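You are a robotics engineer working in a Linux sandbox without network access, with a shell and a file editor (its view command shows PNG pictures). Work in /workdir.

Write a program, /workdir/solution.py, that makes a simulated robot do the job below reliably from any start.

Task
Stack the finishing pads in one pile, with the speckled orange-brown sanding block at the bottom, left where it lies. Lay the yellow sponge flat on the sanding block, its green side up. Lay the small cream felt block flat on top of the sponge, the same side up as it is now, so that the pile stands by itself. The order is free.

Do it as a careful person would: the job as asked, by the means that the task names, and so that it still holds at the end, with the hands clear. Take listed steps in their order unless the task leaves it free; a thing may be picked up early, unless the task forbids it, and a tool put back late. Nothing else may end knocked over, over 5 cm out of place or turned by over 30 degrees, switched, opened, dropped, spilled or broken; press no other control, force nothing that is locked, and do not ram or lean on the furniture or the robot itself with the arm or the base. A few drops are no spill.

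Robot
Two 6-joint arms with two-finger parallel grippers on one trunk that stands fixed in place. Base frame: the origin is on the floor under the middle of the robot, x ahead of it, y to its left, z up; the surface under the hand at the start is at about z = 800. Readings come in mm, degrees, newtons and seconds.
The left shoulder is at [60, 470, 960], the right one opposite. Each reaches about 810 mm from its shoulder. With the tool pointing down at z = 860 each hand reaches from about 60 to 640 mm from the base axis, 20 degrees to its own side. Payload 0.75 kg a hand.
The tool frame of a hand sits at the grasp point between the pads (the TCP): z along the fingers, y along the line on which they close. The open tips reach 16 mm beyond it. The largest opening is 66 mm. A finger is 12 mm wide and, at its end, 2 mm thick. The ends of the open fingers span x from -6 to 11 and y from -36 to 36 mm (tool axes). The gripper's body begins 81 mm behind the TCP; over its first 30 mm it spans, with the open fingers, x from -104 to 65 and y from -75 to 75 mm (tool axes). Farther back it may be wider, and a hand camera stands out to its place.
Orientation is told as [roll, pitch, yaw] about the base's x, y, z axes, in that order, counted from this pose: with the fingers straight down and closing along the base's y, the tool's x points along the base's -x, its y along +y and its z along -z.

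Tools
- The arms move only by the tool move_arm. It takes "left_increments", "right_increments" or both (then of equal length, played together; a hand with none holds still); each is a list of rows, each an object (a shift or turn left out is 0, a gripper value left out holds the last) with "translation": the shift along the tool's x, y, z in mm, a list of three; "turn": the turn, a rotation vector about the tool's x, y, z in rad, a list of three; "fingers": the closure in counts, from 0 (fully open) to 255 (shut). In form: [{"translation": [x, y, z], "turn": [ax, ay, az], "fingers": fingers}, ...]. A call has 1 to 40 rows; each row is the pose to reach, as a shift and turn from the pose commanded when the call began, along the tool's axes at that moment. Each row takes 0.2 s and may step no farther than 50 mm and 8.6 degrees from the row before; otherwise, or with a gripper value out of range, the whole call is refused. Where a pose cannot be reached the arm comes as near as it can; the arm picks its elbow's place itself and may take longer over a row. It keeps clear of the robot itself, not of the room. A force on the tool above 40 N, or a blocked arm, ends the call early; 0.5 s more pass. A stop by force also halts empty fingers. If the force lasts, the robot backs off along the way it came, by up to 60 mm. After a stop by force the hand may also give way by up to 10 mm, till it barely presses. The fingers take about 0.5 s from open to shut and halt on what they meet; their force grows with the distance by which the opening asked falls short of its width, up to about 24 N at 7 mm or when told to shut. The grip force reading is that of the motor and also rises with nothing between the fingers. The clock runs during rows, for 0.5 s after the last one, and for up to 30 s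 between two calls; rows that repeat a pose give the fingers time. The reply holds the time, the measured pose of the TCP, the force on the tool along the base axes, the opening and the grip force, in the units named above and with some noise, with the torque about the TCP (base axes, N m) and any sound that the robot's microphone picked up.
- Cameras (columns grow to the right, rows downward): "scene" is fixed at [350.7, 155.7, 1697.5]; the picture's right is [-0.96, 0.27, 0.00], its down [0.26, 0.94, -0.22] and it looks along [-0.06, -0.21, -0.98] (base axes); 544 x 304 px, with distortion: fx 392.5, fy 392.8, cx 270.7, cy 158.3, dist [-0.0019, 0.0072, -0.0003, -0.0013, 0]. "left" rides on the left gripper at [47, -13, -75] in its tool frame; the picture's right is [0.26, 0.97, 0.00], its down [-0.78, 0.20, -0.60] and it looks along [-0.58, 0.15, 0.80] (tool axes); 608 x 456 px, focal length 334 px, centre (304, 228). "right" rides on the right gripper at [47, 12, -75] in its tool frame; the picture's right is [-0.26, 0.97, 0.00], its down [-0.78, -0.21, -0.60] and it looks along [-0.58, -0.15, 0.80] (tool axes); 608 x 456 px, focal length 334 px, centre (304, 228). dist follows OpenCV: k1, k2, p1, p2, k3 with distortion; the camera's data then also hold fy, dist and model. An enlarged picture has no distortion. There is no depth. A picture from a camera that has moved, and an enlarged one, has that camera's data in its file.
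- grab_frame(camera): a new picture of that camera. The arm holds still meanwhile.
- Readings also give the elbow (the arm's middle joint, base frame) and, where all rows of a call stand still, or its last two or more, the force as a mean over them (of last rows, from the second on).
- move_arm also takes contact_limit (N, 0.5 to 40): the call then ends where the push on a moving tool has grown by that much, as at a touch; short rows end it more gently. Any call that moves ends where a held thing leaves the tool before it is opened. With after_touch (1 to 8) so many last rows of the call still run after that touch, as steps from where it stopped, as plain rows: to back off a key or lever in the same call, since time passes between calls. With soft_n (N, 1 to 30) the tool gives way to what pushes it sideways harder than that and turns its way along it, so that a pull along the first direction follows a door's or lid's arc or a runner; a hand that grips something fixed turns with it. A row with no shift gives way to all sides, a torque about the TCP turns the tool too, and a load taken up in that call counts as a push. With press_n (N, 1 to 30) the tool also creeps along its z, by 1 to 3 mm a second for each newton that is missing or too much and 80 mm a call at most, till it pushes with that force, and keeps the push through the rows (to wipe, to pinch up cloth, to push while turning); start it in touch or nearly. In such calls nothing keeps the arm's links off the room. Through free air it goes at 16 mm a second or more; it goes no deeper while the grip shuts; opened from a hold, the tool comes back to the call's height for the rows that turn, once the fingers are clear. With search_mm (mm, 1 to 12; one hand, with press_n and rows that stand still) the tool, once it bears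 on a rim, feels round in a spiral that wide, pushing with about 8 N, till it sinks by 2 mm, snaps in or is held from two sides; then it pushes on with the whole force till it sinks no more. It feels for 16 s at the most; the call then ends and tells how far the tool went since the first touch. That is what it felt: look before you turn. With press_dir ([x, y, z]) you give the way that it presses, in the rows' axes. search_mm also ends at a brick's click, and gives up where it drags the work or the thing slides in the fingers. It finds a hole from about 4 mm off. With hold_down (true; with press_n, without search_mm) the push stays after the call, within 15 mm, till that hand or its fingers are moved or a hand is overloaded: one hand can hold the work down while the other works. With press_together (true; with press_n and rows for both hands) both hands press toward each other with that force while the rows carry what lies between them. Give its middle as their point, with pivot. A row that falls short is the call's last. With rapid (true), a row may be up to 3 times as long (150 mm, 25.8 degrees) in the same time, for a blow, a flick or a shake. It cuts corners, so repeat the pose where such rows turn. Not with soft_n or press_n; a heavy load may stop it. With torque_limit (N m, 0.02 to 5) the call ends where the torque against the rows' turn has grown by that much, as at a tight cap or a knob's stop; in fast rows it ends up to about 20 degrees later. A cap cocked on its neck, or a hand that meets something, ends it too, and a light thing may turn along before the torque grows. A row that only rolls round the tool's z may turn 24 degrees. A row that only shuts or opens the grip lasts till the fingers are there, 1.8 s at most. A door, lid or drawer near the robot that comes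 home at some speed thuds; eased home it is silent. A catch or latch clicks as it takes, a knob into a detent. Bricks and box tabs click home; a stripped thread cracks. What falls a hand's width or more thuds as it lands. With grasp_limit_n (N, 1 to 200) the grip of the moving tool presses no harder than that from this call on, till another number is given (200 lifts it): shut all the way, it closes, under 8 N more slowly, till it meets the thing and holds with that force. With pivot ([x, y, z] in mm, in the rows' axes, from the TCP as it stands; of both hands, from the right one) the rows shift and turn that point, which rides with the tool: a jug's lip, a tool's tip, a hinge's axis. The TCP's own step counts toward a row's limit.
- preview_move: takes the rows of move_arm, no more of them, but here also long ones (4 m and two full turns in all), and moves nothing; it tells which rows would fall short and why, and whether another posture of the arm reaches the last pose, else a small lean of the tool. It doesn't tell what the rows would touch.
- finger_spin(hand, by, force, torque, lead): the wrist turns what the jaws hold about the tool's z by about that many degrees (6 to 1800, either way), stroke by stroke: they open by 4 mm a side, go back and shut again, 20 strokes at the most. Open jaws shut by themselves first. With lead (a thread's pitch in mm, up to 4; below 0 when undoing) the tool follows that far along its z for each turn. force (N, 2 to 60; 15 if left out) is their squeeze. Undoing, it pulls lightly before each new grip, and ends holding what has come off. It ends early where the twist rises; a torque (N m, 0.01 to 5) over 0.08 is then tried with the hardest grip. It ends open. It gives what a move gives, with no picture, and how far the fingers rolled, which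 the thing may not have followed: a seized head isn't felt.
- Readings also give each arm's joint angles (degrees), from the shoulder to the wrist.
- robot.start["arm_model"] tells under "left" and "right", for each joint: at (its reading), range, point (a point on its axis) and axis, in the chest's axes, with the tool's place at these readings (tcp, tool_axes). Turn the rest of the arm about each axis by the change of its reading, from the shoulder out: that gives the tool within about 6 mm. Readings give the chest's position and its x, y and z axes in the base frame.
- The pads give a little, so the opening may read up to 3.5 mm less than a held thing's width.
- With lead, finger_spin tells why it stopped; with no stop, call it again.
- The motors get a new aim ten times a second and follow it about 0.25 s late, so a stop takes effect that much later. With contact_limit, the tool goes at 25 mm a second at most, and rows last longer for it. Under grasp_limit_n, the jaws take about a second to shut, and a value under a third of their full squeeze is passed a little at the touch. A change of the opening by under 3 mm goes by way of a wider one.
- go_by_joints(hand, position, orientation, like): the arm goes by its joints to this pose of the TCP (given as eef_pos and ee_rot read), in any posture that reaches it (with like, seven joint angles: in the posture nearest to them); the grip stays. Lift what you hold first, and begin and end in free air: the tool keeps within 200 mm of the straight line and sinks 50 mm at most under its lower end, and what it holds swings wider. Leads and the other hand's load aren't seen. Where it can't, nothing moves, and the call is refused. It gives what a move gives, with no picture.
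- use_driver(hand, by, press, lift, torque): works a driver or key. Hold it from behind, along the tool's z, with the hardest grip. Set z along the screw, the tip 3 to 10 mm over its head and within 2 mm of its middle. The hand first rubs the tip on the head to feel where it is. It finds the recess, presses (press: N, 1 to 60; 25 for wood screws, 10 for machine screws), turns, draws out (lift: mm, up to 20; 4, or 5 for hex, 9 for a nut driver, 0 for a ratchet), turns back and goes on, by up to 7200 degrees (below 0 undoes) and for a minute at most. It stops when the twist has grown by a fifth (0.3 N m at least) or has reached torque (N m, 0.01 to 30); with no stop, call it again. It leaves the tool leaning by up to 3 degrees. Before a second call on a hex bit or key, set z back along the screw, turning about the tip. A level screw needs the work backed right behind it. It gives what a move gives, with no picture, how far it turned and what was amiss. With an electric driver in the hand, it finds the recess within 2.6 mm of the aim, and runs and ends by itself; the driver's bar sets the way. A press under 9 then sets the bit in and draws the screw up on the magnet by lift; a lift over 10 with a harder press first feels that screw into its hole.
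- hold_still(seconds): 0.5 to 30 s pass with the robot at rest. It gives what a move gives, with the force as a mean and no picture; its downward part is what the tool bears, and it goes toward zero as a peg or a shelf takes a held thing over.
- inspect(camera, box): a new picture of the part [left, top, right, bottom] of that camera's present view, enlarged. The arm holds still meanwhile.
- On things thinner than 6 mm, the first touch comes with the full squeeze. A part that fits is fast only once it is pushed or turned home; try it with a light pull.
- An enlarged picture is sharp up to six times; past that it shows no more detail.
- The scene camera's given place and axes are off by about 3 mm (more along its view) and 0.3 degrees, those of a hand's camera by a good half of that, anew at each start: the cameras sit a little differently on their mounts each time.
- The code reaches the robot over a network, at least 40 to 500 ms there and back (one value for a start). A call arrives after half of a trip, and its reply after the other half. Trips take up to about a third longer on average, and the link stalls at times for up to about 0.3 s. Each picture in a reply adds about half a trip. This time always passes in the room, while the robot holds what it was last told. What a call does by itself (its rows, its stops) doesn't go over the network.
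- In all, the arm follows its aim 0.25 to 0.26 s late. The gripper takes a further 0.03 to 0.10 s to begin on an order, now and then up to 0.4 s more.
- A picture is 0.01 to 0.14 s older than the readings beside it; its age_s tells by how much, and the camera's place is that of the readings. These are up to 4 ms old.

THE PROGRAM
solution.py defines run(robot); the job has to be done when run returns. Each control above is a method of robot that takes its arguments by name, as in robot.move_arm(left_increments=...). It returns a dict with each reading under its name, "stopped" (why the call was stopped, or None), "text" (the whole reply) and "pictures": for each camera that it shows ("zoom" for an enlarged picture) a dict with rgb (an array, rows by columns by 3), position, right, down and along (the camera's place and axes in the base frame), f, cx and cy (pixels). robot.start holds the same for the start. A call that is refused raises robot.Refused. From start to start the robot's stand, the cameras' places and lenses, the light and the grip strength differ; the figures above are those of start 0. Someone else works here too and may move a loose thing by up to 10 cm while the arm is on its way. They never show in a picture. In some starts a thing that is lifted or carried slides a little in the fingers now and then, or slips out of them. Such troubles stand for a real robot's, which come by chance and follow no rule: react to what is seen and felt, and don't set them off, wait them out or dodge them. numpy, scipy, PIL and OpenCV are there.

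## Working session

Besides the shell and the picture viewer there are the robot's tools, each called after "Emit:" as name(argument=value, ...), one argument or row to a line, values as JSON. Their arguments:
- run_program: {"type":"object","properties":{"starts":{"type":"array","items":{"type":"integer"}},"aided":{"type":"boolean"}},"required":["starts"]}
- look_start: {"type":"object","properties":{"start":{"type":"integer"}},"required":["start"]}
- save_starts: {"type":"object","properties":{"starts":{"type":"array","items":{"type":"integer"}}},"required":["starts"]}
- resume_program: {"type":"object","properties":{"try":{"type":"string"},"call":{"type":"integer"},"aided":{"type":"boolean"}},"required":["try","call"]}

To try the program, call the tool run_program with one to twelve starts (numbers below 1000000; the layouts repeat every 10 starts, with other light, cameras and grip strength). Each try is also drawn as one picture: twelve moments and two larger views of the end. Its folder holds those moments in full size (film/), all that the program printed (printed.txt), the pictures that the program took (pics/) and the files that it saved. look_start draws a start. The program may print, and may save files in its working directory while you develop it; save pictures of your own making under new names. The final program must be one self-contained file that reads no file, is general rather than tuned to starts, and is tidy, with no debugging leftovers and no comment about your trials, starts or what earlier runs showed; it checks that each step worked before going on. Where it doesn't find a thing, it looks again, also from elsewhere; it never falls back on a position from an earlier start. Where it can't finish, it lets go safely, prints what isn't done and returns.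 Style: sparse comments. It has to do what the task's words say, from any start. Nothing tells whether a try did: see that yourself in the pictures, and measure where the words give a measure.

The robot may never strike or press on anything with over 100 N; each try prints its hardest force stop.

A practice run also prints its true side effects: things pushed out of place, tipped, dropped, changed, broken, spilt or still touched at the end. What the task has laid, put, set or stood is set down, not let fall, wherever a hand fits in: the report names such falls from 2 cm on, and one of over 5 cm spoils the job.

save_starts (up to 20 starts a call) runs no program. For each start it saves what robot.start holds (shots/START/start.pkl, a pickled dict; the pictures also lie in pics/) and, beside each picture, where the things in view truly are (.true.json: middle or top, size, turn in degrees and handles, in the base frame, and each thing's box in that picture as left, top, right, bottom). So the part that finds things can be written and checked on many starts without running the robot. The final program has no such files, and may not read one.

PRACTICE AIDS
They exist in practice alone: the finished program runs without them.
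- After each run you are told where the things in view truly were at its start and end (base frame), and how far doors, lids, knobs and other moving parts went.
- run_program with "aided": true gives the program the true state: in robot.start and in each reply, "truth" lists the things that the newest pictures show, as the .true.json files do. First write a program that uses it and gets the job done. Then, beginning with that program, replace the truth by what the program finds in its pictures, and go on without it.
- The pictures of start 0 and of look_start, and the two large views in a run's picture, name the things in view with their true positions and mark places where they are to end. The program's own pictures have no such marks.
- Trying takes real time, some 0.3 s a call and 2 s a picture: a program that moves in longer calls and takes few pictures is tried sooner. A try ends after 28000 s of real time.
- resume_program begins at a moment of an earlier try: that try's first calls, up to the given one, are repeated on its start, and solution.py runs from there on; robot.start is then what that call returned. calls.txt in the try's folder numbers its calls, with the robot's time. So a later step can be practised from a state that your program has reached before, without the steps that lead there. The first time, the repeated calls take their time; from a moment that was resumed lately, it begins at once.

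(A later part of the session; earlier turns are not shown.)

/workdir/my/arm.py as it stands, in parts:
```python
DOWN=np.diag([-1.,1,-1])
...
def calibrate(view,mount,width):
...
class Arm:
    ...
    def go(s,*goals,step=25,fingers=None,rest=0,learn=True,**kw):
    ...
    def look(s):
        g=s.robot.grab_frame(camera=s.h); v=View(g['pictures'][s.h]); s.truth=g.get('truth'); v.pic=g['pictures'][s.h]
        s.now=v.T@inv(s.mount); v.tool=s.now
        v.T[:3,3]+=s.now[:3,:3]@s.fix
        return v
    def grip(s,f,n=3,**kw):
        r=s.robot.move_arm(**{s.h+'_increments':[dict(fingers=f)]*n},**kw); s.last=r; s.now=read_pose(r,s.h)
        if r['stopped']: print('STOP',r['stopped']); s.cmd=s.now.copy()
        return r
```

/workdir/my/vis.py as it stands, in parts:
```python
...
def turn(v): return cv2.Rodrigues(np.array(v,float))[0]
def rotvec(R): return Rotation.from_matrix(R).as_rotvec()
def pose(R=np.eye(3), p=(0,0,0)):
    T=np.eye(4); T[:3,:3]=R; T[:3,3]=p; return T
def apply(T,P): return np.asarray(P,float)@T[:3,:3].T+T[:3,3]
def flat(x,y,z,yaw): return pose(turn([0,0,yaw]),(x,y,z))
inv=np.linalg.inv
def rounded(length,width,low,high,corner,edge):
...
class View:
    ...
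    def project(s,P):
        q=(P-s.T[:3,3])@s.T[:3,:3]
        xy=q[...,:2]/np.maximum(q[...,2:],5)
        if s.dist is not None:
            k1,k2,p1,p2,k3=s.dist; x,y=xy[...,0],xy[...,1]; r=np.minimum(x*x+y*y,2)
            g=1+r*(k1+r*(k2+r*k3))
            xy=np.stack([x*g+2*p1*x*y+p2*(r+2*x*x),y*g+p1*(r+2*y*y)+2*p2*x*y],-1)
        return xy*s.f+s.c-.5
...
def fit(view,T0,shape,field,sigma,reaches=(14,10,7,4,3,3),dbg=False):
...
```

Emit:
resume_program(
  try="007_start2",
  call=46,
  aided=true,
)

```text
start 2: the program ran to its end; ended at 70 s after 6 calls; force stops 0; side effects: sponge is still touched; sponge doesn't lie flat; picture: runs/008_start2/film.png
truly, at the start (base frame, mm): sponge middle [435.0, -230.0, 816.0]; sanding block middle [435.0, -50.0, 815.0], turned -90.0 degrees; hard felt polishing block middle [435.0, 130.0, 811.0], turned -90.0 degrees; battery pack middle [525.0, -456.0, 826.0], turned -90.0 degrees; pine scrap middle [590.0, -330.0, 809.0], turned -20.0 degrees; cordless driver middle [618.0, -460.0, 826.0], turned -90.0 degrees; driver trigger middle [624.0, -472.0, 826.0], slid to -0.0 (shut 0.0, open 8.0); right long clamp screw handle middle [656.0, -127.0, 852.0], turned to -0.0 degrees (shut -3024.0, open 1080.0); right long clamp clutch tab middle [700.0, -177.0, 853.0], turned to -0.0 degrees (shut 0.0, open 9.0); right long clamp sliding jaw middle [715.0, -192.0, 853.0], slid to 871.4 (shut 68.0, open 1000.0); left long clamp screw handle middle [651.0, 182.0, 852.0], turned to 0.0 degrees (shut -3888.0, open 216.0); near cross clamp sliding jaw middle [779.0, -228.0, 837.0], slid to 458.2 (shut 68.0, open 1000.0); left long clamp clutch tab middle [689.0, 217.0, 853.0], turned to -0.0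 degrees (shut 0.0, open 9.0); near cross clamp clutch tab middle [795.0, -243.0, 837.0], turned to -0.0 degrees (shut 0.0, open 9.0); right long clamp swivel pad middle [762.0, -135.0, 852.0], slid to -0.0 (shut -21.0, open 8.0); left long clamp sliding jaw middle [704.0, 234.0, 853.0], slid to 876.5 (shut 68.0, open 1000.0)
truly, at the end (base frame, mm): sponge middle [448.0, -237.0, 839.0]; sanding block middle [435.0, -50.0, 815.0], turned -90.0 degrees; hard felt polishing block middle [435.0, 130.0, 811.0], turned -90.0 degrees; pine scrap middle [590.0, -330.0, 809.0], turned -20.0 degrees; right long clamp screw handle middle [656.0, -127.0, 852.0], turned to -0.0 degrees (shut -3024.0, open 1080.0); battery pack middle [525.0, -456.0, 826.0], turned -90.0 degrees; left long clamp screw handle middle [651.0, 182.0, 852.0], turned to 0.0 degrees (shut -3888.0, open 216.0); right long clamp clutch tab middle [700.0, -177.0, 853.0], turned to -0.0 degrees (shut 0.0, open 9.0); right long clamp sliding jaw middle [715.0, -192.0, 853.0], slid to 871.4 (shut 68.0, open 1000.0); cordless driver middle [618.0, -460.0, 826.0], turned -90.0 degrees; left long clamp clutch tab middle [689.0, 217.0, 853.0], turned to -0.0 degrees (shut 0.0, open 9.0); left long clamp sliding jaw middle [704.0, 234.0, 853.0], slid to 876.5 (shut 68.0, open 1000.0); right long clamp swivel pad middle [762.0, -135.0, 852.0], slid to -0.0 (shut -21.0, open 8.0); near cross clamp sliding jaw middle [779.0, -228.0, 837.0], slid to 458.2 (shut 68.0, open 1000.0); left long clamp swivel pad middle [758.0, 176.0, 852.0], slid to 0.0 (shut -27.0, open 2.0); near cross clamp clutch tab middle [795.0, -243.0, 837.0], turned to -0.0 degrees (shut 0.0, open 9.0)
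truly, parts that move: driver trigger slides from 0 (shut) to 8 (open) mm: -0 at the start, -0 to -0 on the way, -0 at the end; right long clamp screw handle turns from -3024 (shut) to 1080 (open) degrees: -0 at the start, -0 to -0 on the way, -0 at the end; right long clamp clutch tab turns from 0 (shut) to 9 (open) degrees: -0 at the start, -0 to -0 on the way, -0 at the end; right long clamp sliding jaw slides from 68 (shut) to 1000 (open) mm: 871.4 at the start, 871.4 to 871.4 on the way, 871.4 at the end; left long clamp screw handle turns from -3888 (shut) to 216 (open) degrees: 0 at the start, 0 to 0 on the way, 0 at the end; near cross clamp sliding jaw slides from 68 (shut) to 1000 (open) mm: 458.2 at the start, 458.2 to 458.2 on the way, 458.2 at the end; left long clamp clutch tab turns from 0 (shut) to 9 (open) degrees: -0 at the start, -0 to -0 on the way, -0 at the end; near cross clamp clutch tab turns from 0 (shut) to 9 (open) degrees: -0 at the start, -0 to -0 on the way, -0 at the end
{'name': 'sponge', 'centre': [447.0, -238.0, 839.0], 'corners': [[486.0, -199.0, 839.0], [421.0, -189.0, 841.0], [408.0, -277.0, 840.0], [472.0, -287.0, 838.0]], 'top_z': 866.0} [[  -0.1   -1.     0.   439.6]
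 [  -1.     0.1    0.2 -234. ]
 [  -0.2   -0.    -1.   876.6]
 [   0.     0.     0.     1. ]]
```

```bash
cd /workdir; python3 -c "
import pickle,numpy as np,glob
from PIL import Image
A=pickle.load(open(sorted(glob.glob('runs/008*/log.pkl'))[-1],'rb'))
Image.fromarray(np.hstack([A[1]['rgb'],A[3]['rgb']])).save('my/a.png')
"
```

```text
(no output)
```

View /workdir/my/a.png

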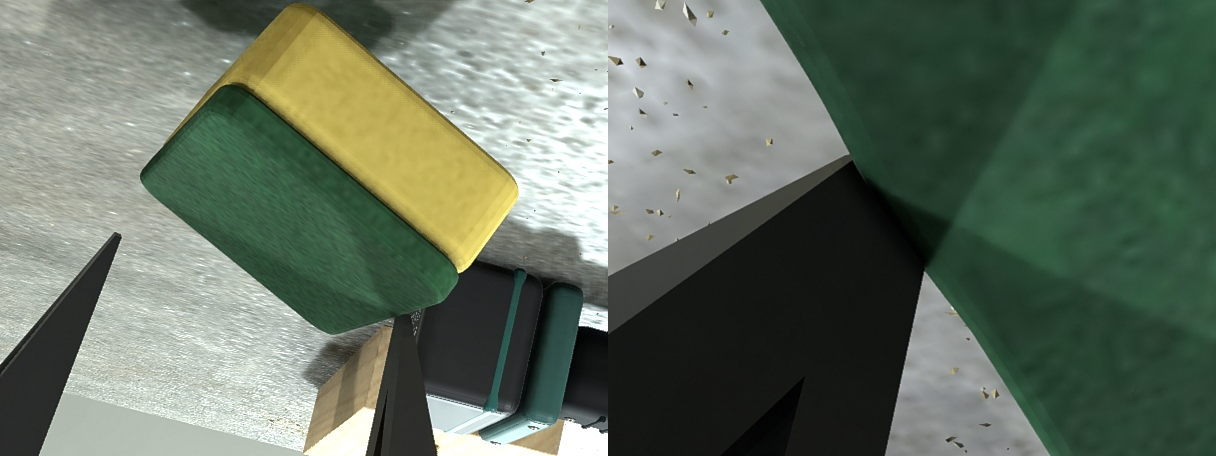

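```bash
cd /workdir; cat > my/exp1.py <<'EOF'
import pickle
def things(t): return {x['name']:x for x in (t if isinstance(t,list) else t['things'])}
def run(robot):
    np.set_printoptions(suppress=True,linewidth=200,precision=1)
    T=things(robot.start['truth']); pics=[]; out=open('out.txt','w')
    a=Arm(robot,'right'); c=np.array(T['sponge']['centre'])
    b=Arm(robot,'left'); b.go(flat(435,70,925,-np.pi/2)@pose(turn([0,np.radians(-35),0])@DOWN),step=30)
    O=flat(*c,np.pi/2); S=rounded(96,66,9,16,7,2)
    def G(x,y,z,lean=28):
        R=turn([0,np.radians(-lean),0])@DOWN@turn([0,0,np.pi])
        return pose(R,np.array([x,y,z])-R@[-1.2,0,15.5])
    def tr():
        t=things(a.last['truth'])['sponge']; return '%d,%d,%d/%d'%(*t['centre'],t['top_z'])
    def see(tag,init=None):
        nonlocal O
        v=a.look(); pics.append((tag,v.pic))
        O,g,sn,rms=fit(v,O if init is None else init,S,'green',[10,10,10,.1,.1,.1],(30,24,18,14,10,7,4,3,3))
        rel=inv(O)@a.now; e=rotvec(rel[:3,:3]@G(0,0,0)[:3,:3].T); tip=apply(rel,[-1.2,0,15.5])
        return v,'x%.1f y%.1f z%.1f r%.1f p%.1f yaw%.1f g%.2f'%(*tip,*np.degrees(e),g)
    def side(tag):
        v=b.look(); u=v.project(np.array(things(a.last['truth'])['sponge']['centre'])); pics.append((tag,robot.inspect(camera='left',box=[int(u[0]-60),int(u[1]-45),int(u[0]+60),int(u[1]+45)])['pictures']['zoom']))
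    a.go(O@G(20,0,100)); v,s=see('hover'); a.fix,ok=calibrate(v,a.mount,66); print(s,a.fix,ok,file=out)
    for k,f in enumerate((23,23,16,30,38)):
        L=[f'{k}']
        a.go(O@G(20,0,55),step=15); L+=[see('pre')[1]]
        O0=O
        a.go(O0@G(66,0,25),O0@G(66,0,-8),step=8); L+=['down',tr()]
        if k==0: L+=[see('down')[1]]
        a.go(O0@G(50,0,-9),step=3,learn=False); L+=['in',tr()]
        if k==0: L+=[see('in')[1]]
        here=a.now.copy(); up=pose(p=30*O0[:3,2])
        a.grip(f); L+=['w',a.last['right_width'],a.last['right_grip_force']]
        a.go(up@here,step=6); L+=['lift',tr(),[int(c[2]) for c in things(a.last['truth'])['sponge']['corners']]]
        if k==0: L+=[see('lift',up@O0)[1]]; side('side')
        a.go(here,step=5,learn=False)
        a.grip(0); L+=['open',tr()]
        a.go(O0@G(66,0,-6),step=4); L+=['out',tr()]; a.go(O0@G(66,0,25),step=8); L+=['UP',tr()]
        print(*L,file=out,flush=True); O=O0
        if things(a.last['truth'])['sponge']['centre'][2]>820: break
    pickle.dump(pics,open('log.pkl','wb'))
EOF
cat my/vis.py my/arm.py my/exp1.py > solution.py
```

```text
(no output)
```

Emit:
run_program(
  starts=[2],
  aided=true,
)

```text
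start 2: the program ran to its end; ended at 87 s after 58 calls; force stops 0; side effects: none; picture: runs/009_start2/film.png
truly, at the start (base frame, mm): sponge middle [435.0, -230.0, 816.0]; sanding block middle [435.0, -50.0, 815.0], turned -90.0 degrees; hard felt polishing block middle [435.0, 130.0, 811.0], turned -90.0 degrees; battery pack middle [525.0, -456.0, 826.0], turned -90.0 degrees; pine scrap middle [590.0, -330.0, 809.0], turned -20.0 degrees; cordless driver middle [618.0, -460.0, 826.0], turned -90.0 degrees; driver trigger middle [624.0, -472.0, 826.0], slid to -0.0 (shut 0.0, open 8.0); right long clamp screw handle middle [656.0, -127.0, 852.0], turned to -0.0 degrees (shut -3024.0, open 1080.0); right long clamp clutch tab middle [700.0, -177.0, 853.0], turned to -0.0 degrees (shut 0.0, open 9.0); right long clamp sliding jaw middle [715.0, -192.0, 853.0], slid to 871.4 (shut 68.0, open 1000.0); left long clamp screw handle middle [651.0, 182.0, 852.0], turned to 0.0 degrees (shut -3888.0, open 216.0); near cross clamp sliding jaw middle [779.0, -228.0, 837.0], slid to 458.2 (shut 68.0, open 1000.0); left long clamp clutch tab middle [689.0, 217.0, 853.0], turned to -0.0 degrees (shut 0.0, open 9.0); near cross clamp clutch tab middle [795.0, -243.0, 837.0], turned to -0.0 degrees (shut 0.0, open 9.0); right long clamp swivel pad middle [762.0, -135.0, 852.0], slid to -0.0 (shut -21.0, open 8.0); left long clamp sliding jaw middle [704.0, 234.0, 853.0], slid to 876.5 (shut 68.0, open 1000.0)
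truly, at the end (base frame, mm): sponge middle [438.0, -229.0, 816.0]; sanding block middle [435.0, -50.0, 815.0], turned -90.0 degrees; hard felt polishing block middle [435.0, 130.0, 811.0], turned -90.0 degrees; right long clamp screw handle middle [656.0, -127.0, 852.0], turned to -0.0 degrees (shut -3024.0, open 1080.0); pine scrap middle [590.0, -330.0, 809.0], turned -20.0 degrees; left long clamp screw handle middle [651.0, 182.0, 852.0], turned to 0.0 degrees (shut -3888.0, open 216.0); right long clamp clutch tab middle [700.0, -177.0, 853.0], turned to -0.0 degrees (shut 0.0, open 9.0); right long clamp sliding jaw middle [715.0, -192.0, 853.0], slid to 871.4 (shut 68.0, open 1000.0); left long clamp clutch tab middle [689.0, 217.0, 853.0], turned to -0.0 degrees (shut 0.0, open 9.0); battery pack middle [525.0, -456.0, 826.0], turned -90.0 degrees; left long clamp sliding jaw middle [704.0, 234.0, 853.0], slid to 876.5 (shut 68.0, open 1000.0); right long clamp swivel pad middle [762.0, -135.0, 852.0], slid to -0.0 (shut -21.0, open 8.0); cordless driver middle [618.0, -460.0, 826.0], turned -90.0 degrees; left long clamp swivel pad middle [758.0, 176.0, 852.0], slid to 0.0 (shut -27.0, open 2.0); near cross clamp sliding jaw middle [779.0, -228.0, 837.0], slid to 458.2 (shut 68.0, open 1000.0); near cross clamp middle [799.0, -275.0, 837.0], turned -90.0 degrees
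truly, parts that move: driver trigger slides from 0 (shut) to 8 (open) mm: -0 at the start, -0 to -0 on the way, -0 at the end; right long clamp screw handle turns from -3024 (shut) to 1080 (open) degrees: -0 at the start, -0 to -0 on the way, -0 at the end; right long clamp clutch tab turns from 0 (shut) to 9 (open) degrees: -0 at the start, -0 to -0 on the way, -0 at the end; right long clamp sliding jaw slides from 68 (shut) to 1000 (open) mm: 871.4 at the start, 871.4 to 871.4 on the way, 871.4 at the end; left long clamp screw handle turns from -3888 (shut) to 216 (open) degrees: 0 at the start, 0 to 0 on the way, 0 at the end; near cross clamp sliding jaw slides from 68 (shut) to 1000 (open) mm: 458.2 at the start, 458.2 to 458.2 on the way, 458.2 at the end; left long clamp clutch tab turns from 0 (shut) to 9 (open) degrees: -0 at the start, -0 to -0 on the way, -0 at the end; near cross clamp clutch tab turns from 0 (shut) to 9 (open) degrees: -0 at the start, -0 to -0 on the way, -0 at the end
```

```bash
cd /workdir; tail -n 40 runs/009_*/out.txt; python3 -c "
import pickle,numpy as np
from PIL import Image
A=pickle.load(open('runs/009_start2/log.pkl','rb'))
f=lambda p:np.array(Image.fromarray(p[1]['rgb']).resize((456,342)))
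Image.fromarray(np.vstack([np.hstack([f(A[i]) for i in r]) for r in ((0,1,2),(3,4,5))])).save('my/a.png')
"
```

```text
x20.3 y-5.1 z108.7 r0.1 p-2.8 yaw-0.3 g1.00 [-1.1  0.5 -0. ] 1.0
0 x16.4 y-0.9 z52.9 r0.0 p-0.2 yaw0.1 g1.00 down 435,-230,816/832 x61.9 y-0.2 z-13.6 r0.5 p0.6 yaw-1.1 g1.00 in 435,-230,816/832 x46.9 y-1.4 z-13.7 r0.4 p1.0 yaw-0.6 g0.95 w 60.0 0.5 lift 436,-227,840/863 [845, 835, 835, 845] x45.2 y-0.6 z-14.7 r-0.0 p10.3 yaw-0.4 g0.89 open 436,-230,816/832 out 436,-230,816/832 UP 436,-230,816/832
1 x22.2 y0.3 z58.9 r-0.7 p-0.6 yaw0.4 g1.00 down 436,-230,816/832 in 436,-230,816/832 w 59.9 0.2 lift 434,-229,838/861 [842, 832, 833, 842] open 435,-228,816/832 out 435,-228,816/832 UP 435,-228,816/832
2 x20.8 y1.6 z56.2 r0.1 p-0.2 yaw0.4 g1.00 down 435,-228,816/832 in 435,-228,816/832 w 62.2 0.3 lift 434,-227,831/862 [827, 835, 835, 827] open 435,-229,816/832 out 435,-229,816/832 UP 435,-229,816/832
3 x20.4 y-0.7 z54.9 r0.0 p-0.2 yaw-0.4 g1.00 down 435,-229,816/832 in 435,-229,816/832 w 58.1 1.1 lift 435,-228,844/861 [854, 833, 858, 855] open 438,-230,816/832 out 438,-229,816/832 UP 438,-229,816/832
4 x21.4 y3.8 z56.3 r-0.3 p-0.1 yaw0.0 g1.00 down 438,-229,816/832 in 438,-229,816/832 w 56.3 1.1 lift 437,-228,845/861 [857, 858, 858, 857] open 438,-229,816/832 out 438,-229,816/832 UP 438,-229,816/832
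```

View /workdir/my/a.png

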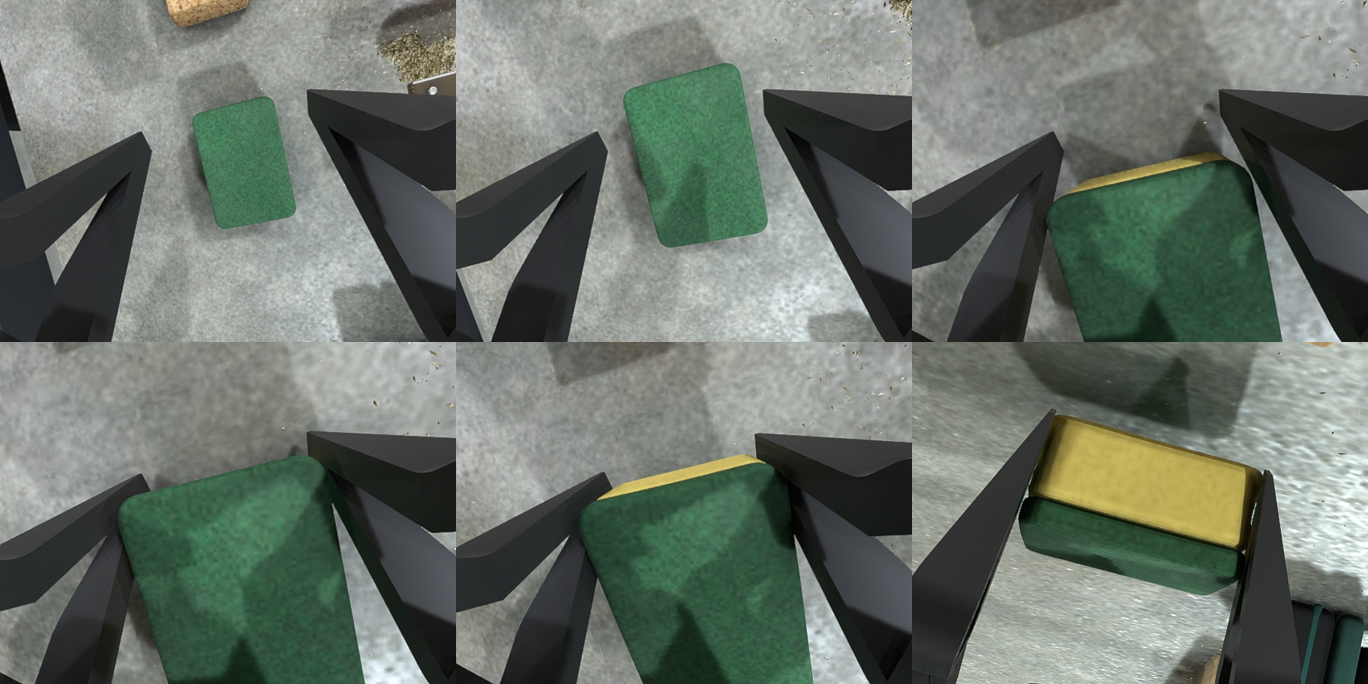

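```bash
cd /workdir && ls -la . my runs && cat my/vis.py && cat my/arm.py && cat my/exp1.py
```

```text
.:
total 40
drwxr-xr-x  7 agent agent  4096 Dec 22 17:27 .
drwxr-xr-x 22 root  root   4096 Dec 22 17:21 ..
drwxr-xr-x  2 agent agent  4096 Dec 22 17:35 my
drwxr-xr-x  2 agent agent  4096 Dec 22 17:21 pics
drwxr-xr-x 17 agent agent  4096 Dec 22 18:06 runs
drwxr-xr-x 22 agent agent  4096 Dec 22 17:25 shots
-rw-r--r--  1 agent agent 10998 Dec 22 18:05 solution.py
drwxr-xr-x  3 agent agent  4096 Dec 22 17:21 start0

my:
total 7500
drwxr-xr-x 2 agent agent    4096 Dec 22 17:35 .
drwxr-xr-x 7 agent agent    4096 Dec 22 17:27 ..
-rw-r--r-- 1 agent agent 1231955 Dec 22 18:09 a.png
-rw-r--r-- 1 agent agent    4404 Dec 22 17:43 arm.py
-rw-r--r-- 1 agent agent 1527217 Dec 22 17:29 b.png
-rw-r--r-- 1 agent agent    2394 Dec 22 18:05 exp1.py
-rw-r--r-- 1 agent agent    1240 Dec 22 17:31 fing.py
-rw-r--r-- 1 agent agent 2494087 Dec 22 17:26 scenes0.png
-rw-r--r-- 1 agent agent 2378642 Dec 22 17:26 scenes1.png
-rw-r--r-- 1 agent agent     948 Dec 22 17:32 t1.py
-rw-r--r-- 1 agent agent    2177 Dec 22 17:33 t2.py
-rw-r--r-- 1 agent agent    2158 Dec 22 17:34 t3.py
-rw-r--r-- 1 agent agent    4200 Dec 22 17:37 vis.py

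runs:
total 68
drwxr-xr-x 17 agent agent 4096 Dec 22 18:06 .
drwxr-xr-x  7 agent agent 4096 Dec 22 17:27 ..
drwxr-xr-x  4 agent agent 4096 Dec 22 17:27 002_start0
drwxr-xr-x  4 agent agent 4096 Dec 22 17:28 003_start0
drwxr-xr-x  4 agent agent 4096 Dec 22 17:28 003_start1
drwxr-xr-x  4 agent agent 4096 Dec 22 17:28 003_start2
drwxr-xr-x  4 agent agent 4096 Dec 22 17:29 003_start3
drwxr-xr-x  4 agent agent 4096 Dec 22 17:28 003_start4
drwxr-xr-x  4 agent agent 4096 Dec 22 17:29 003_start5
drwxr-xr-x  4 agent agent 4096 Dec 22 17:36 004_start2
drwxr-xr-x  4 agent agent 4096 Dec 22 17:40 005_start2
drwxr-xr-x  4 agent agent 4096 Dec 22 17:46 006_start1
drwxr-xr-x  4 agent agent 4096 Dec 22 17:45 006_start2
drwxr-xr-x  4 agent agent 4096 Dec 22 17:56 007_start1
drwxr-xr-x  4 agent agent 4096 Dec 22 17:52 007_start2
drwxr-xr-x  4 agent agent 4096 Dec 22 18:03 008_start2
drwxr-xr-x  4 agent agent 4096 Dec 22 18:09 009_start2
import cv2, numpy as np
from scipy.spatial.transform import Rotation

def turn(v): return cv2.Rodrigues(np.array(v,float))[0]
def rotvec(R): return Rotation.from_matrix(R).as_rotvec()
def pose(R=np.eye(3), p=(0,0,0)):
    T=np.eye(4); T[:3,:3]=R; T[:3,3]=p; return T
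def apply(T,P): return np.asarray(P,float)@T[:3,:3].T+T[:3,3]
def flat(x,y,z,yaw): return pose(turn([0,0,yaw]),(x,y,z))
inv=np.linalg.inv

def rounded(length,width,low,high,corner,edge):
    pts=[]
    for z0,s in ((high-edge,1),(low+edge,-1)):
        for b in np.radians([0,30,60,90]):
            r=corner-edge+edge*np.cos(b)
            for q,(sx,sy) in enumerate(((1,1),(-1,1),(-1,-1),(1,-1))):
                for a in np.radians(90*q+np.arange(0,91,30)):
                    pts.append((sx*(length/2-corner)+r*np.cos(a),sy*(width/2-corner)+r*np.sin(a),z0+s*edge*np.sin(b)))
    return np.array(pts)

class View:
    def __init__(s,pic):
        s.rgb=pic['rgb']; s.h,s.w=s.rgb.shape[:2]
        s.T=pose(np.array([pic['right'],pic['down'],pic['along']]).T,pic['position'])
        s.f=np.array([pic['f'],pic.get('fy',pic['f'])]); s.c=np.array([pic['cx'],pic['cy']])
        s.dist=pic.get('dist')
        log=np.log(cv2.GaussianBlur(s.rgb.astype(np.float32),(0,0),.8)+8)
        lum=log.mean(2); rg=log[...,0]-log[...,1]; bg=log[...,2]-log[...,1]
        grey=(lum>np.log(70))&(lum<np.log(235))&(abs(rg)<.22)&(abs(bg)<.28)
        rg=rg-np.median(rg[grey]); bg=bg-np.median(bg[grey])
        s.lum,s.rg,s.bg=lum,rg,bg
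        s.fields=dict(green=np.clip(-rg/.5,0,1),cork=np.clip((rg-bg)/.4,0,1),bright=lum/.35)
        s.free=np.ones((s.h,s.w),np.float32)
    def project(s,P):
        q=(P-s.T[:3,3])@s.T[:3,:3]
        xy=q[...,:2]/np.maximum(q[...,2:],5)
        if s.dist is not None:
            k1,k2,p1,p2,k3=s.dist; x,y=xy[...,0],xy[...,1]; r=np.minimum(x*x+y*y,2)
            g=1+r*(k1+r*(k2+r*k3))
            xy=np.stack([x*g+2*p1*x*y+p2*(r+2*x*x),y*g+p1*(r+2*y*y)+2*p2*x*y],-1)
        return xy*s.f+s.c-.5
def sample(img,uv):
    uv=uv.astype(np.float32)
    return cv2.remap(img,uv[...,0],uv[...,1],cv2.INTER_LINEAR,borderMode=cv2.BORDER_CONSTANT,borderValue=0)

def outline(view,T,shape,n=140):
    uv=view.project(apply(T,shape))
    idx=cv2.convexHull(uv.astype(np.float32),returnPoints=False).ravel()
    idx=np.r_[idx,idx[0]]
    seg=np.diff(uv[idx],axis=0); ln=np.hypot(*seg.T)+1e-9; cum=np.r_[0,np.cumsum(ln)]
    at=(np.arange(n)+.5)*cum[-1]/n; k=np.searchsorted(cum,at)-1
    f=((at-cum[k])/ln[k])[:,None]
    P=shape[idx[k]]*(1-f)+shape[idx[k+1]]*f
    t=seg[k]/ln[k,None]
    return P,np.c_[t[:,1],-t[:,0]]

def edges(view,field,uv,nrm,reach):
    d=np.arange(-reach-2,reach+2.1,.5); tan=np.c_[-nrm[:,1],nrm[:,0]]
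    line=uv[:,None]+d[None,:,None]*nrm[:,None]
    prof=np.mean([sample(field,line+k*tan[:,None]) for k in (-2,-1,0,1,2)],0)
    ok=sample(view.free,line)>.99
    g=(prof[:,:-6]-prof[:,6:]); ok=ok[:,:-6]&ok[:,6:]; d=d[3:-3]
    g=np.where(ok,g,0)
    k=np.argmax(g[:,1:-1]*np.exp(-.5*(d[1:-1]/reach)**2),1)+1; i=np.arange(len(uv))
    a,b,c=g[i,k-1],g[i,k],g[i,k+1]
    off=d[k]+.5*np.clip(.5*(a-c)/np.minimum(a-2*b+c,-1e-6),-1,1)
    return off,b*(ok[i,k-1]&ok[i,k+1]),ok[:,len(d)//2]

def fit(view,T0,shape,field,sigma,reaches=(14,10,7,4,3,3),dbg=False):
    x=np.zeros(6); sigma=np.array(sigma,float)
    def at(x): return pose(turn(x[3:])@T0[:3,:3],T0[:3,3]+x[:3])
    for reach in reaches:
        P,nrm=outline(view,at(x),shape)
        uv=view.project(apply(at(x),P))
        off,strength,seen=edges(view,view.fields[field],uv,nrm,reach)
        goal=uv+off[:,None]*nrm; w0=np.clip((strength-.08)/.25,0,1)
        def res(x): return ((view.project(apply(at(x),P))-goal)*nrm).sum(1)
        for it in range(4):
            r=res(x); J=np.stack([(res(x+e)-r)/e.sum() for e in np.diag([.05]*3+[.001]*3)],1)
            w=w0/(1+(r/max(.8,reach/2/(it+1)))**2)/4
            H=J.T@(J*w[:,None])+np.diag(sigma**-2)
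            x=x-np.linalg.solve(H,J.T@(w*r)+x/sigma**2)
    r=res(x); good=(abs(r)<1.5)&(w0>.3)
    out=at(x),good.sum()/max(seen.sum(),1),seen.mean(),np.sqrt(np.mean(r[good]**2)) if good.any() else 9
    return out+((goal,good,np.sqrt(np.diag(inv(H)))),) if dbg else out
DOWN=np.diag([-1.,1,-1])
def read_pose(r,h): return pose(Rotation.from_euler('xyz',r[h+'_ee_rot'],degrees=True).as_matrix()@DOWN,r[h+'_eef_pos'])
def finger_lines(width):
    out=[]
    for s in (1,-1):
        k=np.array([1,s,1]); d=np.array([0,width/2,0])
        for a,b in (((15.7,17.5,-20),(8.4,2.7,15.4)),((8.4,0,15.4),(-1.2,0,15.5)),((-1.2,0,15.5),(-13.8,3.5,-20))):
            out.append(((a+d)*k,(b+d)*k,s))
    return out
def calibrate(view,mount,width):
    keep=view.T; f=np.linspace(.15,.85,10)[:,None]; L=finger_lines(width)
    P=np.vstack([a+f*(b-a) for a,b,_ in L]); D=np.vstack([np.tile(s*(b-a),(10,1)) for a,b,s in L])
    view.T=mount; x=np.zeros(3)
    for reach in (24,16,10,6,4,3):
        uv=view.project(P-x); t=view.project(P-x+.01*D)-uv; n=np.c_[-t[:,1],t[:,0]]/np.hypot(*t.T)[:,None]
        off,st,_=edges(view,-view.lum,uv,n,reach)
        J=np.stack([((view.project(P-x-e)-uv)*n).sum(1)/.1 for e in .1*np.eye(3)],1); dx=np.zeros(3)
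        for it in range(5):
            r=J@dx-off; w=(st>.25)/(1+(r/max(.7,reach/(it+1)**2))**2)
            dx=np.linalg.solve(J.T@(J*w[:,None])+np.eye(3),J.T@(w*off)-x)
        x+=dx
    view.T=keep
    return x,np.mean((abs(r)<1)&(st>.25))

JOINTS=[0,1,3,4,5,6]
class Arm:
    def __init__(s,robot,h):
        s.robot,s.h=robot,h; st=robot.start
        s.now=read_pose(st,h); s.cmd=s.now.copy(); s.last=st
        s.mount=inv(s.now)@View(st['pictures'][h]).T; s.fix=np.zeros(3)
        m=st['arm_model'][h]; chest=pose(np.array(st['chest axes']).T,st['chest position']); s.log=[]
        s.axes=np.array(m['axis'])[JOINTS]@chest[:3,:3].T; s.axes/=np.linalg.norm(s.axes,axis=1)[:,None]
        s.points=apply(chest,np.array(m['point'])[JOINTS]); s.q0=np.radians(m['at'])[JOINTS]
        s.range=np.radians(m['range'])[JOINTS]
        s.home=chest@pose(Rotation.from_matrix(np.array(m['tool_axes']).T).as_matrix(),m['tcp'])
        s.q=s.ik(s.now,s.q0)[0]
        s.lag=np.radians([[-.25,.2],[-1.4,.9],[-.5,.4],[-.4,.4],[-.3,.3],[-.3,.3]]); s.way=np.zeros(6,int)
    def fk(s,q):
        T=np.eye(4); A=[];P=[]
        for a,p,d in zip(s.axes,s.points,q-s.q0):
            A.append(T[:3,:3]@a); P.append(apply(T,p)); R=turn(a*d); T=T@pose(R,p-R@p)
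        T=T@s.home
        return T,np.r_[np.cross(A,T[:3,3]-P).T,200*np.array(A).T]
    def ik(s,T,q):
        for _ in range(30):
            A,J=s.fk(q); e=np.r_[T[:3,3]-A[:3,3],200*rotvec(T[:3,:3]@A[:3,:3].T)]
            if np.linalg.norm(e)<.01: return q,True
            d=np.linalg.solve(J.T@J+30*np.eye(6),J.T@e); q=np.clip(q+d/max(1,abs(d).max()/.4),*s.range.T)
        return q,False
    def go(s,*goals,step=25,fingers=None,rest=0,learn=True,**kw):
        path=[]; A=s.now
        for B in goals:
            w=rotvec(B[:3,:3]@A[:3,:3].T); d=B[:3,3]-A[:3,3]
            n=int(max(np.linalg.norm(d)/step,np.degrees(np.linalg.norm(w))/min(5,step*.6),0))+1
            path+=[pose(turn(w*k/n)@A[:3,:3],A[:3,3]+d*k/n) for k in range(1,n+1)]; A=B
        q=s.ik(s.now,s.q)[0]; mark=q.copy(); rows=[]; q_start=q
        for T in path:
            q=s.ik(T,q)[0]; moved=abs(q-mark)>np.radians(.03)
            s.way[moved]=(q>mark)[moved]; mark[moved]=q[moved]
            aim=q+s.lag[np.arange(6),s.way]; rows.append(s.fk(aim)[0])
        rows+=rows[-1:]*rest
        for i in range(0,len(rows),40):
            part=[inv(s.cmd)@T for T in rows[i:i+40]]
            inc=[dict(translation=T[:3,3].tolist(),turn=rotvec(T[:3,:3]).tolist(),**({} if fingers is None else dict(fingers=fingers))) for T in part]
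            r=s.robot.move_arm(**{s.h+'_increments':inc},**kw)
            s.cmd=rows[i:i+40][-1].copy(); s.now=read_pose(r,s.h); s.last=r
            if r['stopped']: print('STOP',r['stopped']); s.cmd=s.now.copy(); break
        s.q=s.ik(s.now,q)[0]; s.miss=inv(goals[-1])@s.now; s.dq=np.degrees(s.q-q)
        if learn and not r['stopped']:
            k=np.arange(6),s.way; s.lag[k]+=.8*(q-s.q)
        return r
    def look(s):
        g=s.robot.grab_frame(camera=s.h); v=View(g['pictures'][s.h]); s.truth=g.get('truth'); v.pic=g['pictures'][s.h]
        s.now=v.T@inv(s.mount); v.tool=s.now
        v.T[:3,3]+=s.now[:3,:3]@s.fix
        return v
    def grip(s,f,n=3,**kw):
        r=s.robot.move_arm(**{s.h+'_increments':[dict(fingers=f)]*n},**kw); s.last=r; s.now=read_pose(r,s.h)
        if r['stopped']: print('STOP',r['stopped']); s.cmd=s.now.copy()
        return r
import pickle
def things(t): return {x['name']:x for x in (t if isinstance(t,list) else t['things'])}
def run(robot):
    np.set_printoptions(suppress=True,linewidth=200,precision=1)
    T=things(robot.start['truth']); pics=[]; out=open('out.txt','w')
    a=Arm(robot,'right'); c=np.array(T['sponge']['centre'])
    b=Arm(robot,'left'); b.go(flat(435,70,925,-np.pi/2)@pose(turn([0,np.radians(-35),0])@DOWN),step=30)
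    O=flat(*c,np.pi/2); S=rounded(96,66,9,16,7,2)
    def G(x,y,z,lean=28):
        R=turn([0,np.radians(-lean),0])@DOWN@turn([0,0,np.pi])
        return pose(R,np.array([x,y,z])-R@[-1.2,0,15.5])
    def tr():
        t=things(a.last['truth'])['sponge']; return '%d,%d,%d/%d'%(*t['centre'],t['top_z'])
    def see(tag,init=None):
        nonlocal O
        v=a.look(); pics.append((tag,v.pic))
        O,g,sn,rms=fit(v,O if init is None else init,S,'green',[10,10,10,.1,.1,.1],(30,24,18,14,10,7,4,3,3))
        rel=inv(O)@a.now; e=rotvec(rel[:3,:3]@G(0,0,0)[:3,:3].T); tip=apply(rel,[-1.2,0,15.5])
        return v,'x%.1f y%.1f z%.1f r%.1f p%.1f yaw%.1f g%.2f'%(*tip,*np.degrees(e),g)
    def side(tag):
        v=b.look(); u=v.project(np.array(things(a.last['truth'])['sponge']['centre'])); pics.append((tag,robot.inspect(camera='left',box=[int(u[0]-60),int(u[1]-45),int(u[0]+60),int(u[1]+45)])['pictures']['zoom']))
    a.go(O@G(20,0,100)); v,s=see('hover'); a.fix,ok=calibrate(v,a.mount,66); print(s,a.fix,ok,file=out)
    for k,f in enumerate((23,23,16,30,38)):
        L=[f'{k}']
        a.go(O@G(20,0,55),step=15); L+=[see('pre')[1]]
        O0=O
        a.go(O0@G(66,0,25),O0@G(66,0,-8),step=8); L+=['down',tr()]
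        if k==0: L+=[see('down')[1]]
        a.go(O0@G(50,0,-9),step=3,learn=False); L+=['in',tr()]
        if k==0: L+=[see('in')[1]]
        here=a.now.copy(); up=pose(p=30*O0[:3,2])
        a.grip(f); L+=['w',a.last['right_width'],a.last['right_grip_force']]
        a.go(up@here,step=6); L+=['lift',tr(),[int(c[2]) for c in things(a.last['truth'])['sponge']['corners']]]
        if k==0: L+=[see('lift',up@O0)[1]]; side('side')
        a.go(here,step=5,learn=False)
        a.grip(0); L+=['open',tr()]
        a.go(O0@G(66,0,-6),step=4); L+=['out',tr()]; a.go(O0@G(66,0,25),step=8); L+=['UP',tr()]
        print(*L,file=out,flush=True); O=O0
        if things(a.last['truth'])['sponge']['centre'][2]>820: break
    pickle.dump(pics,open('log.pkl','wb'))
```

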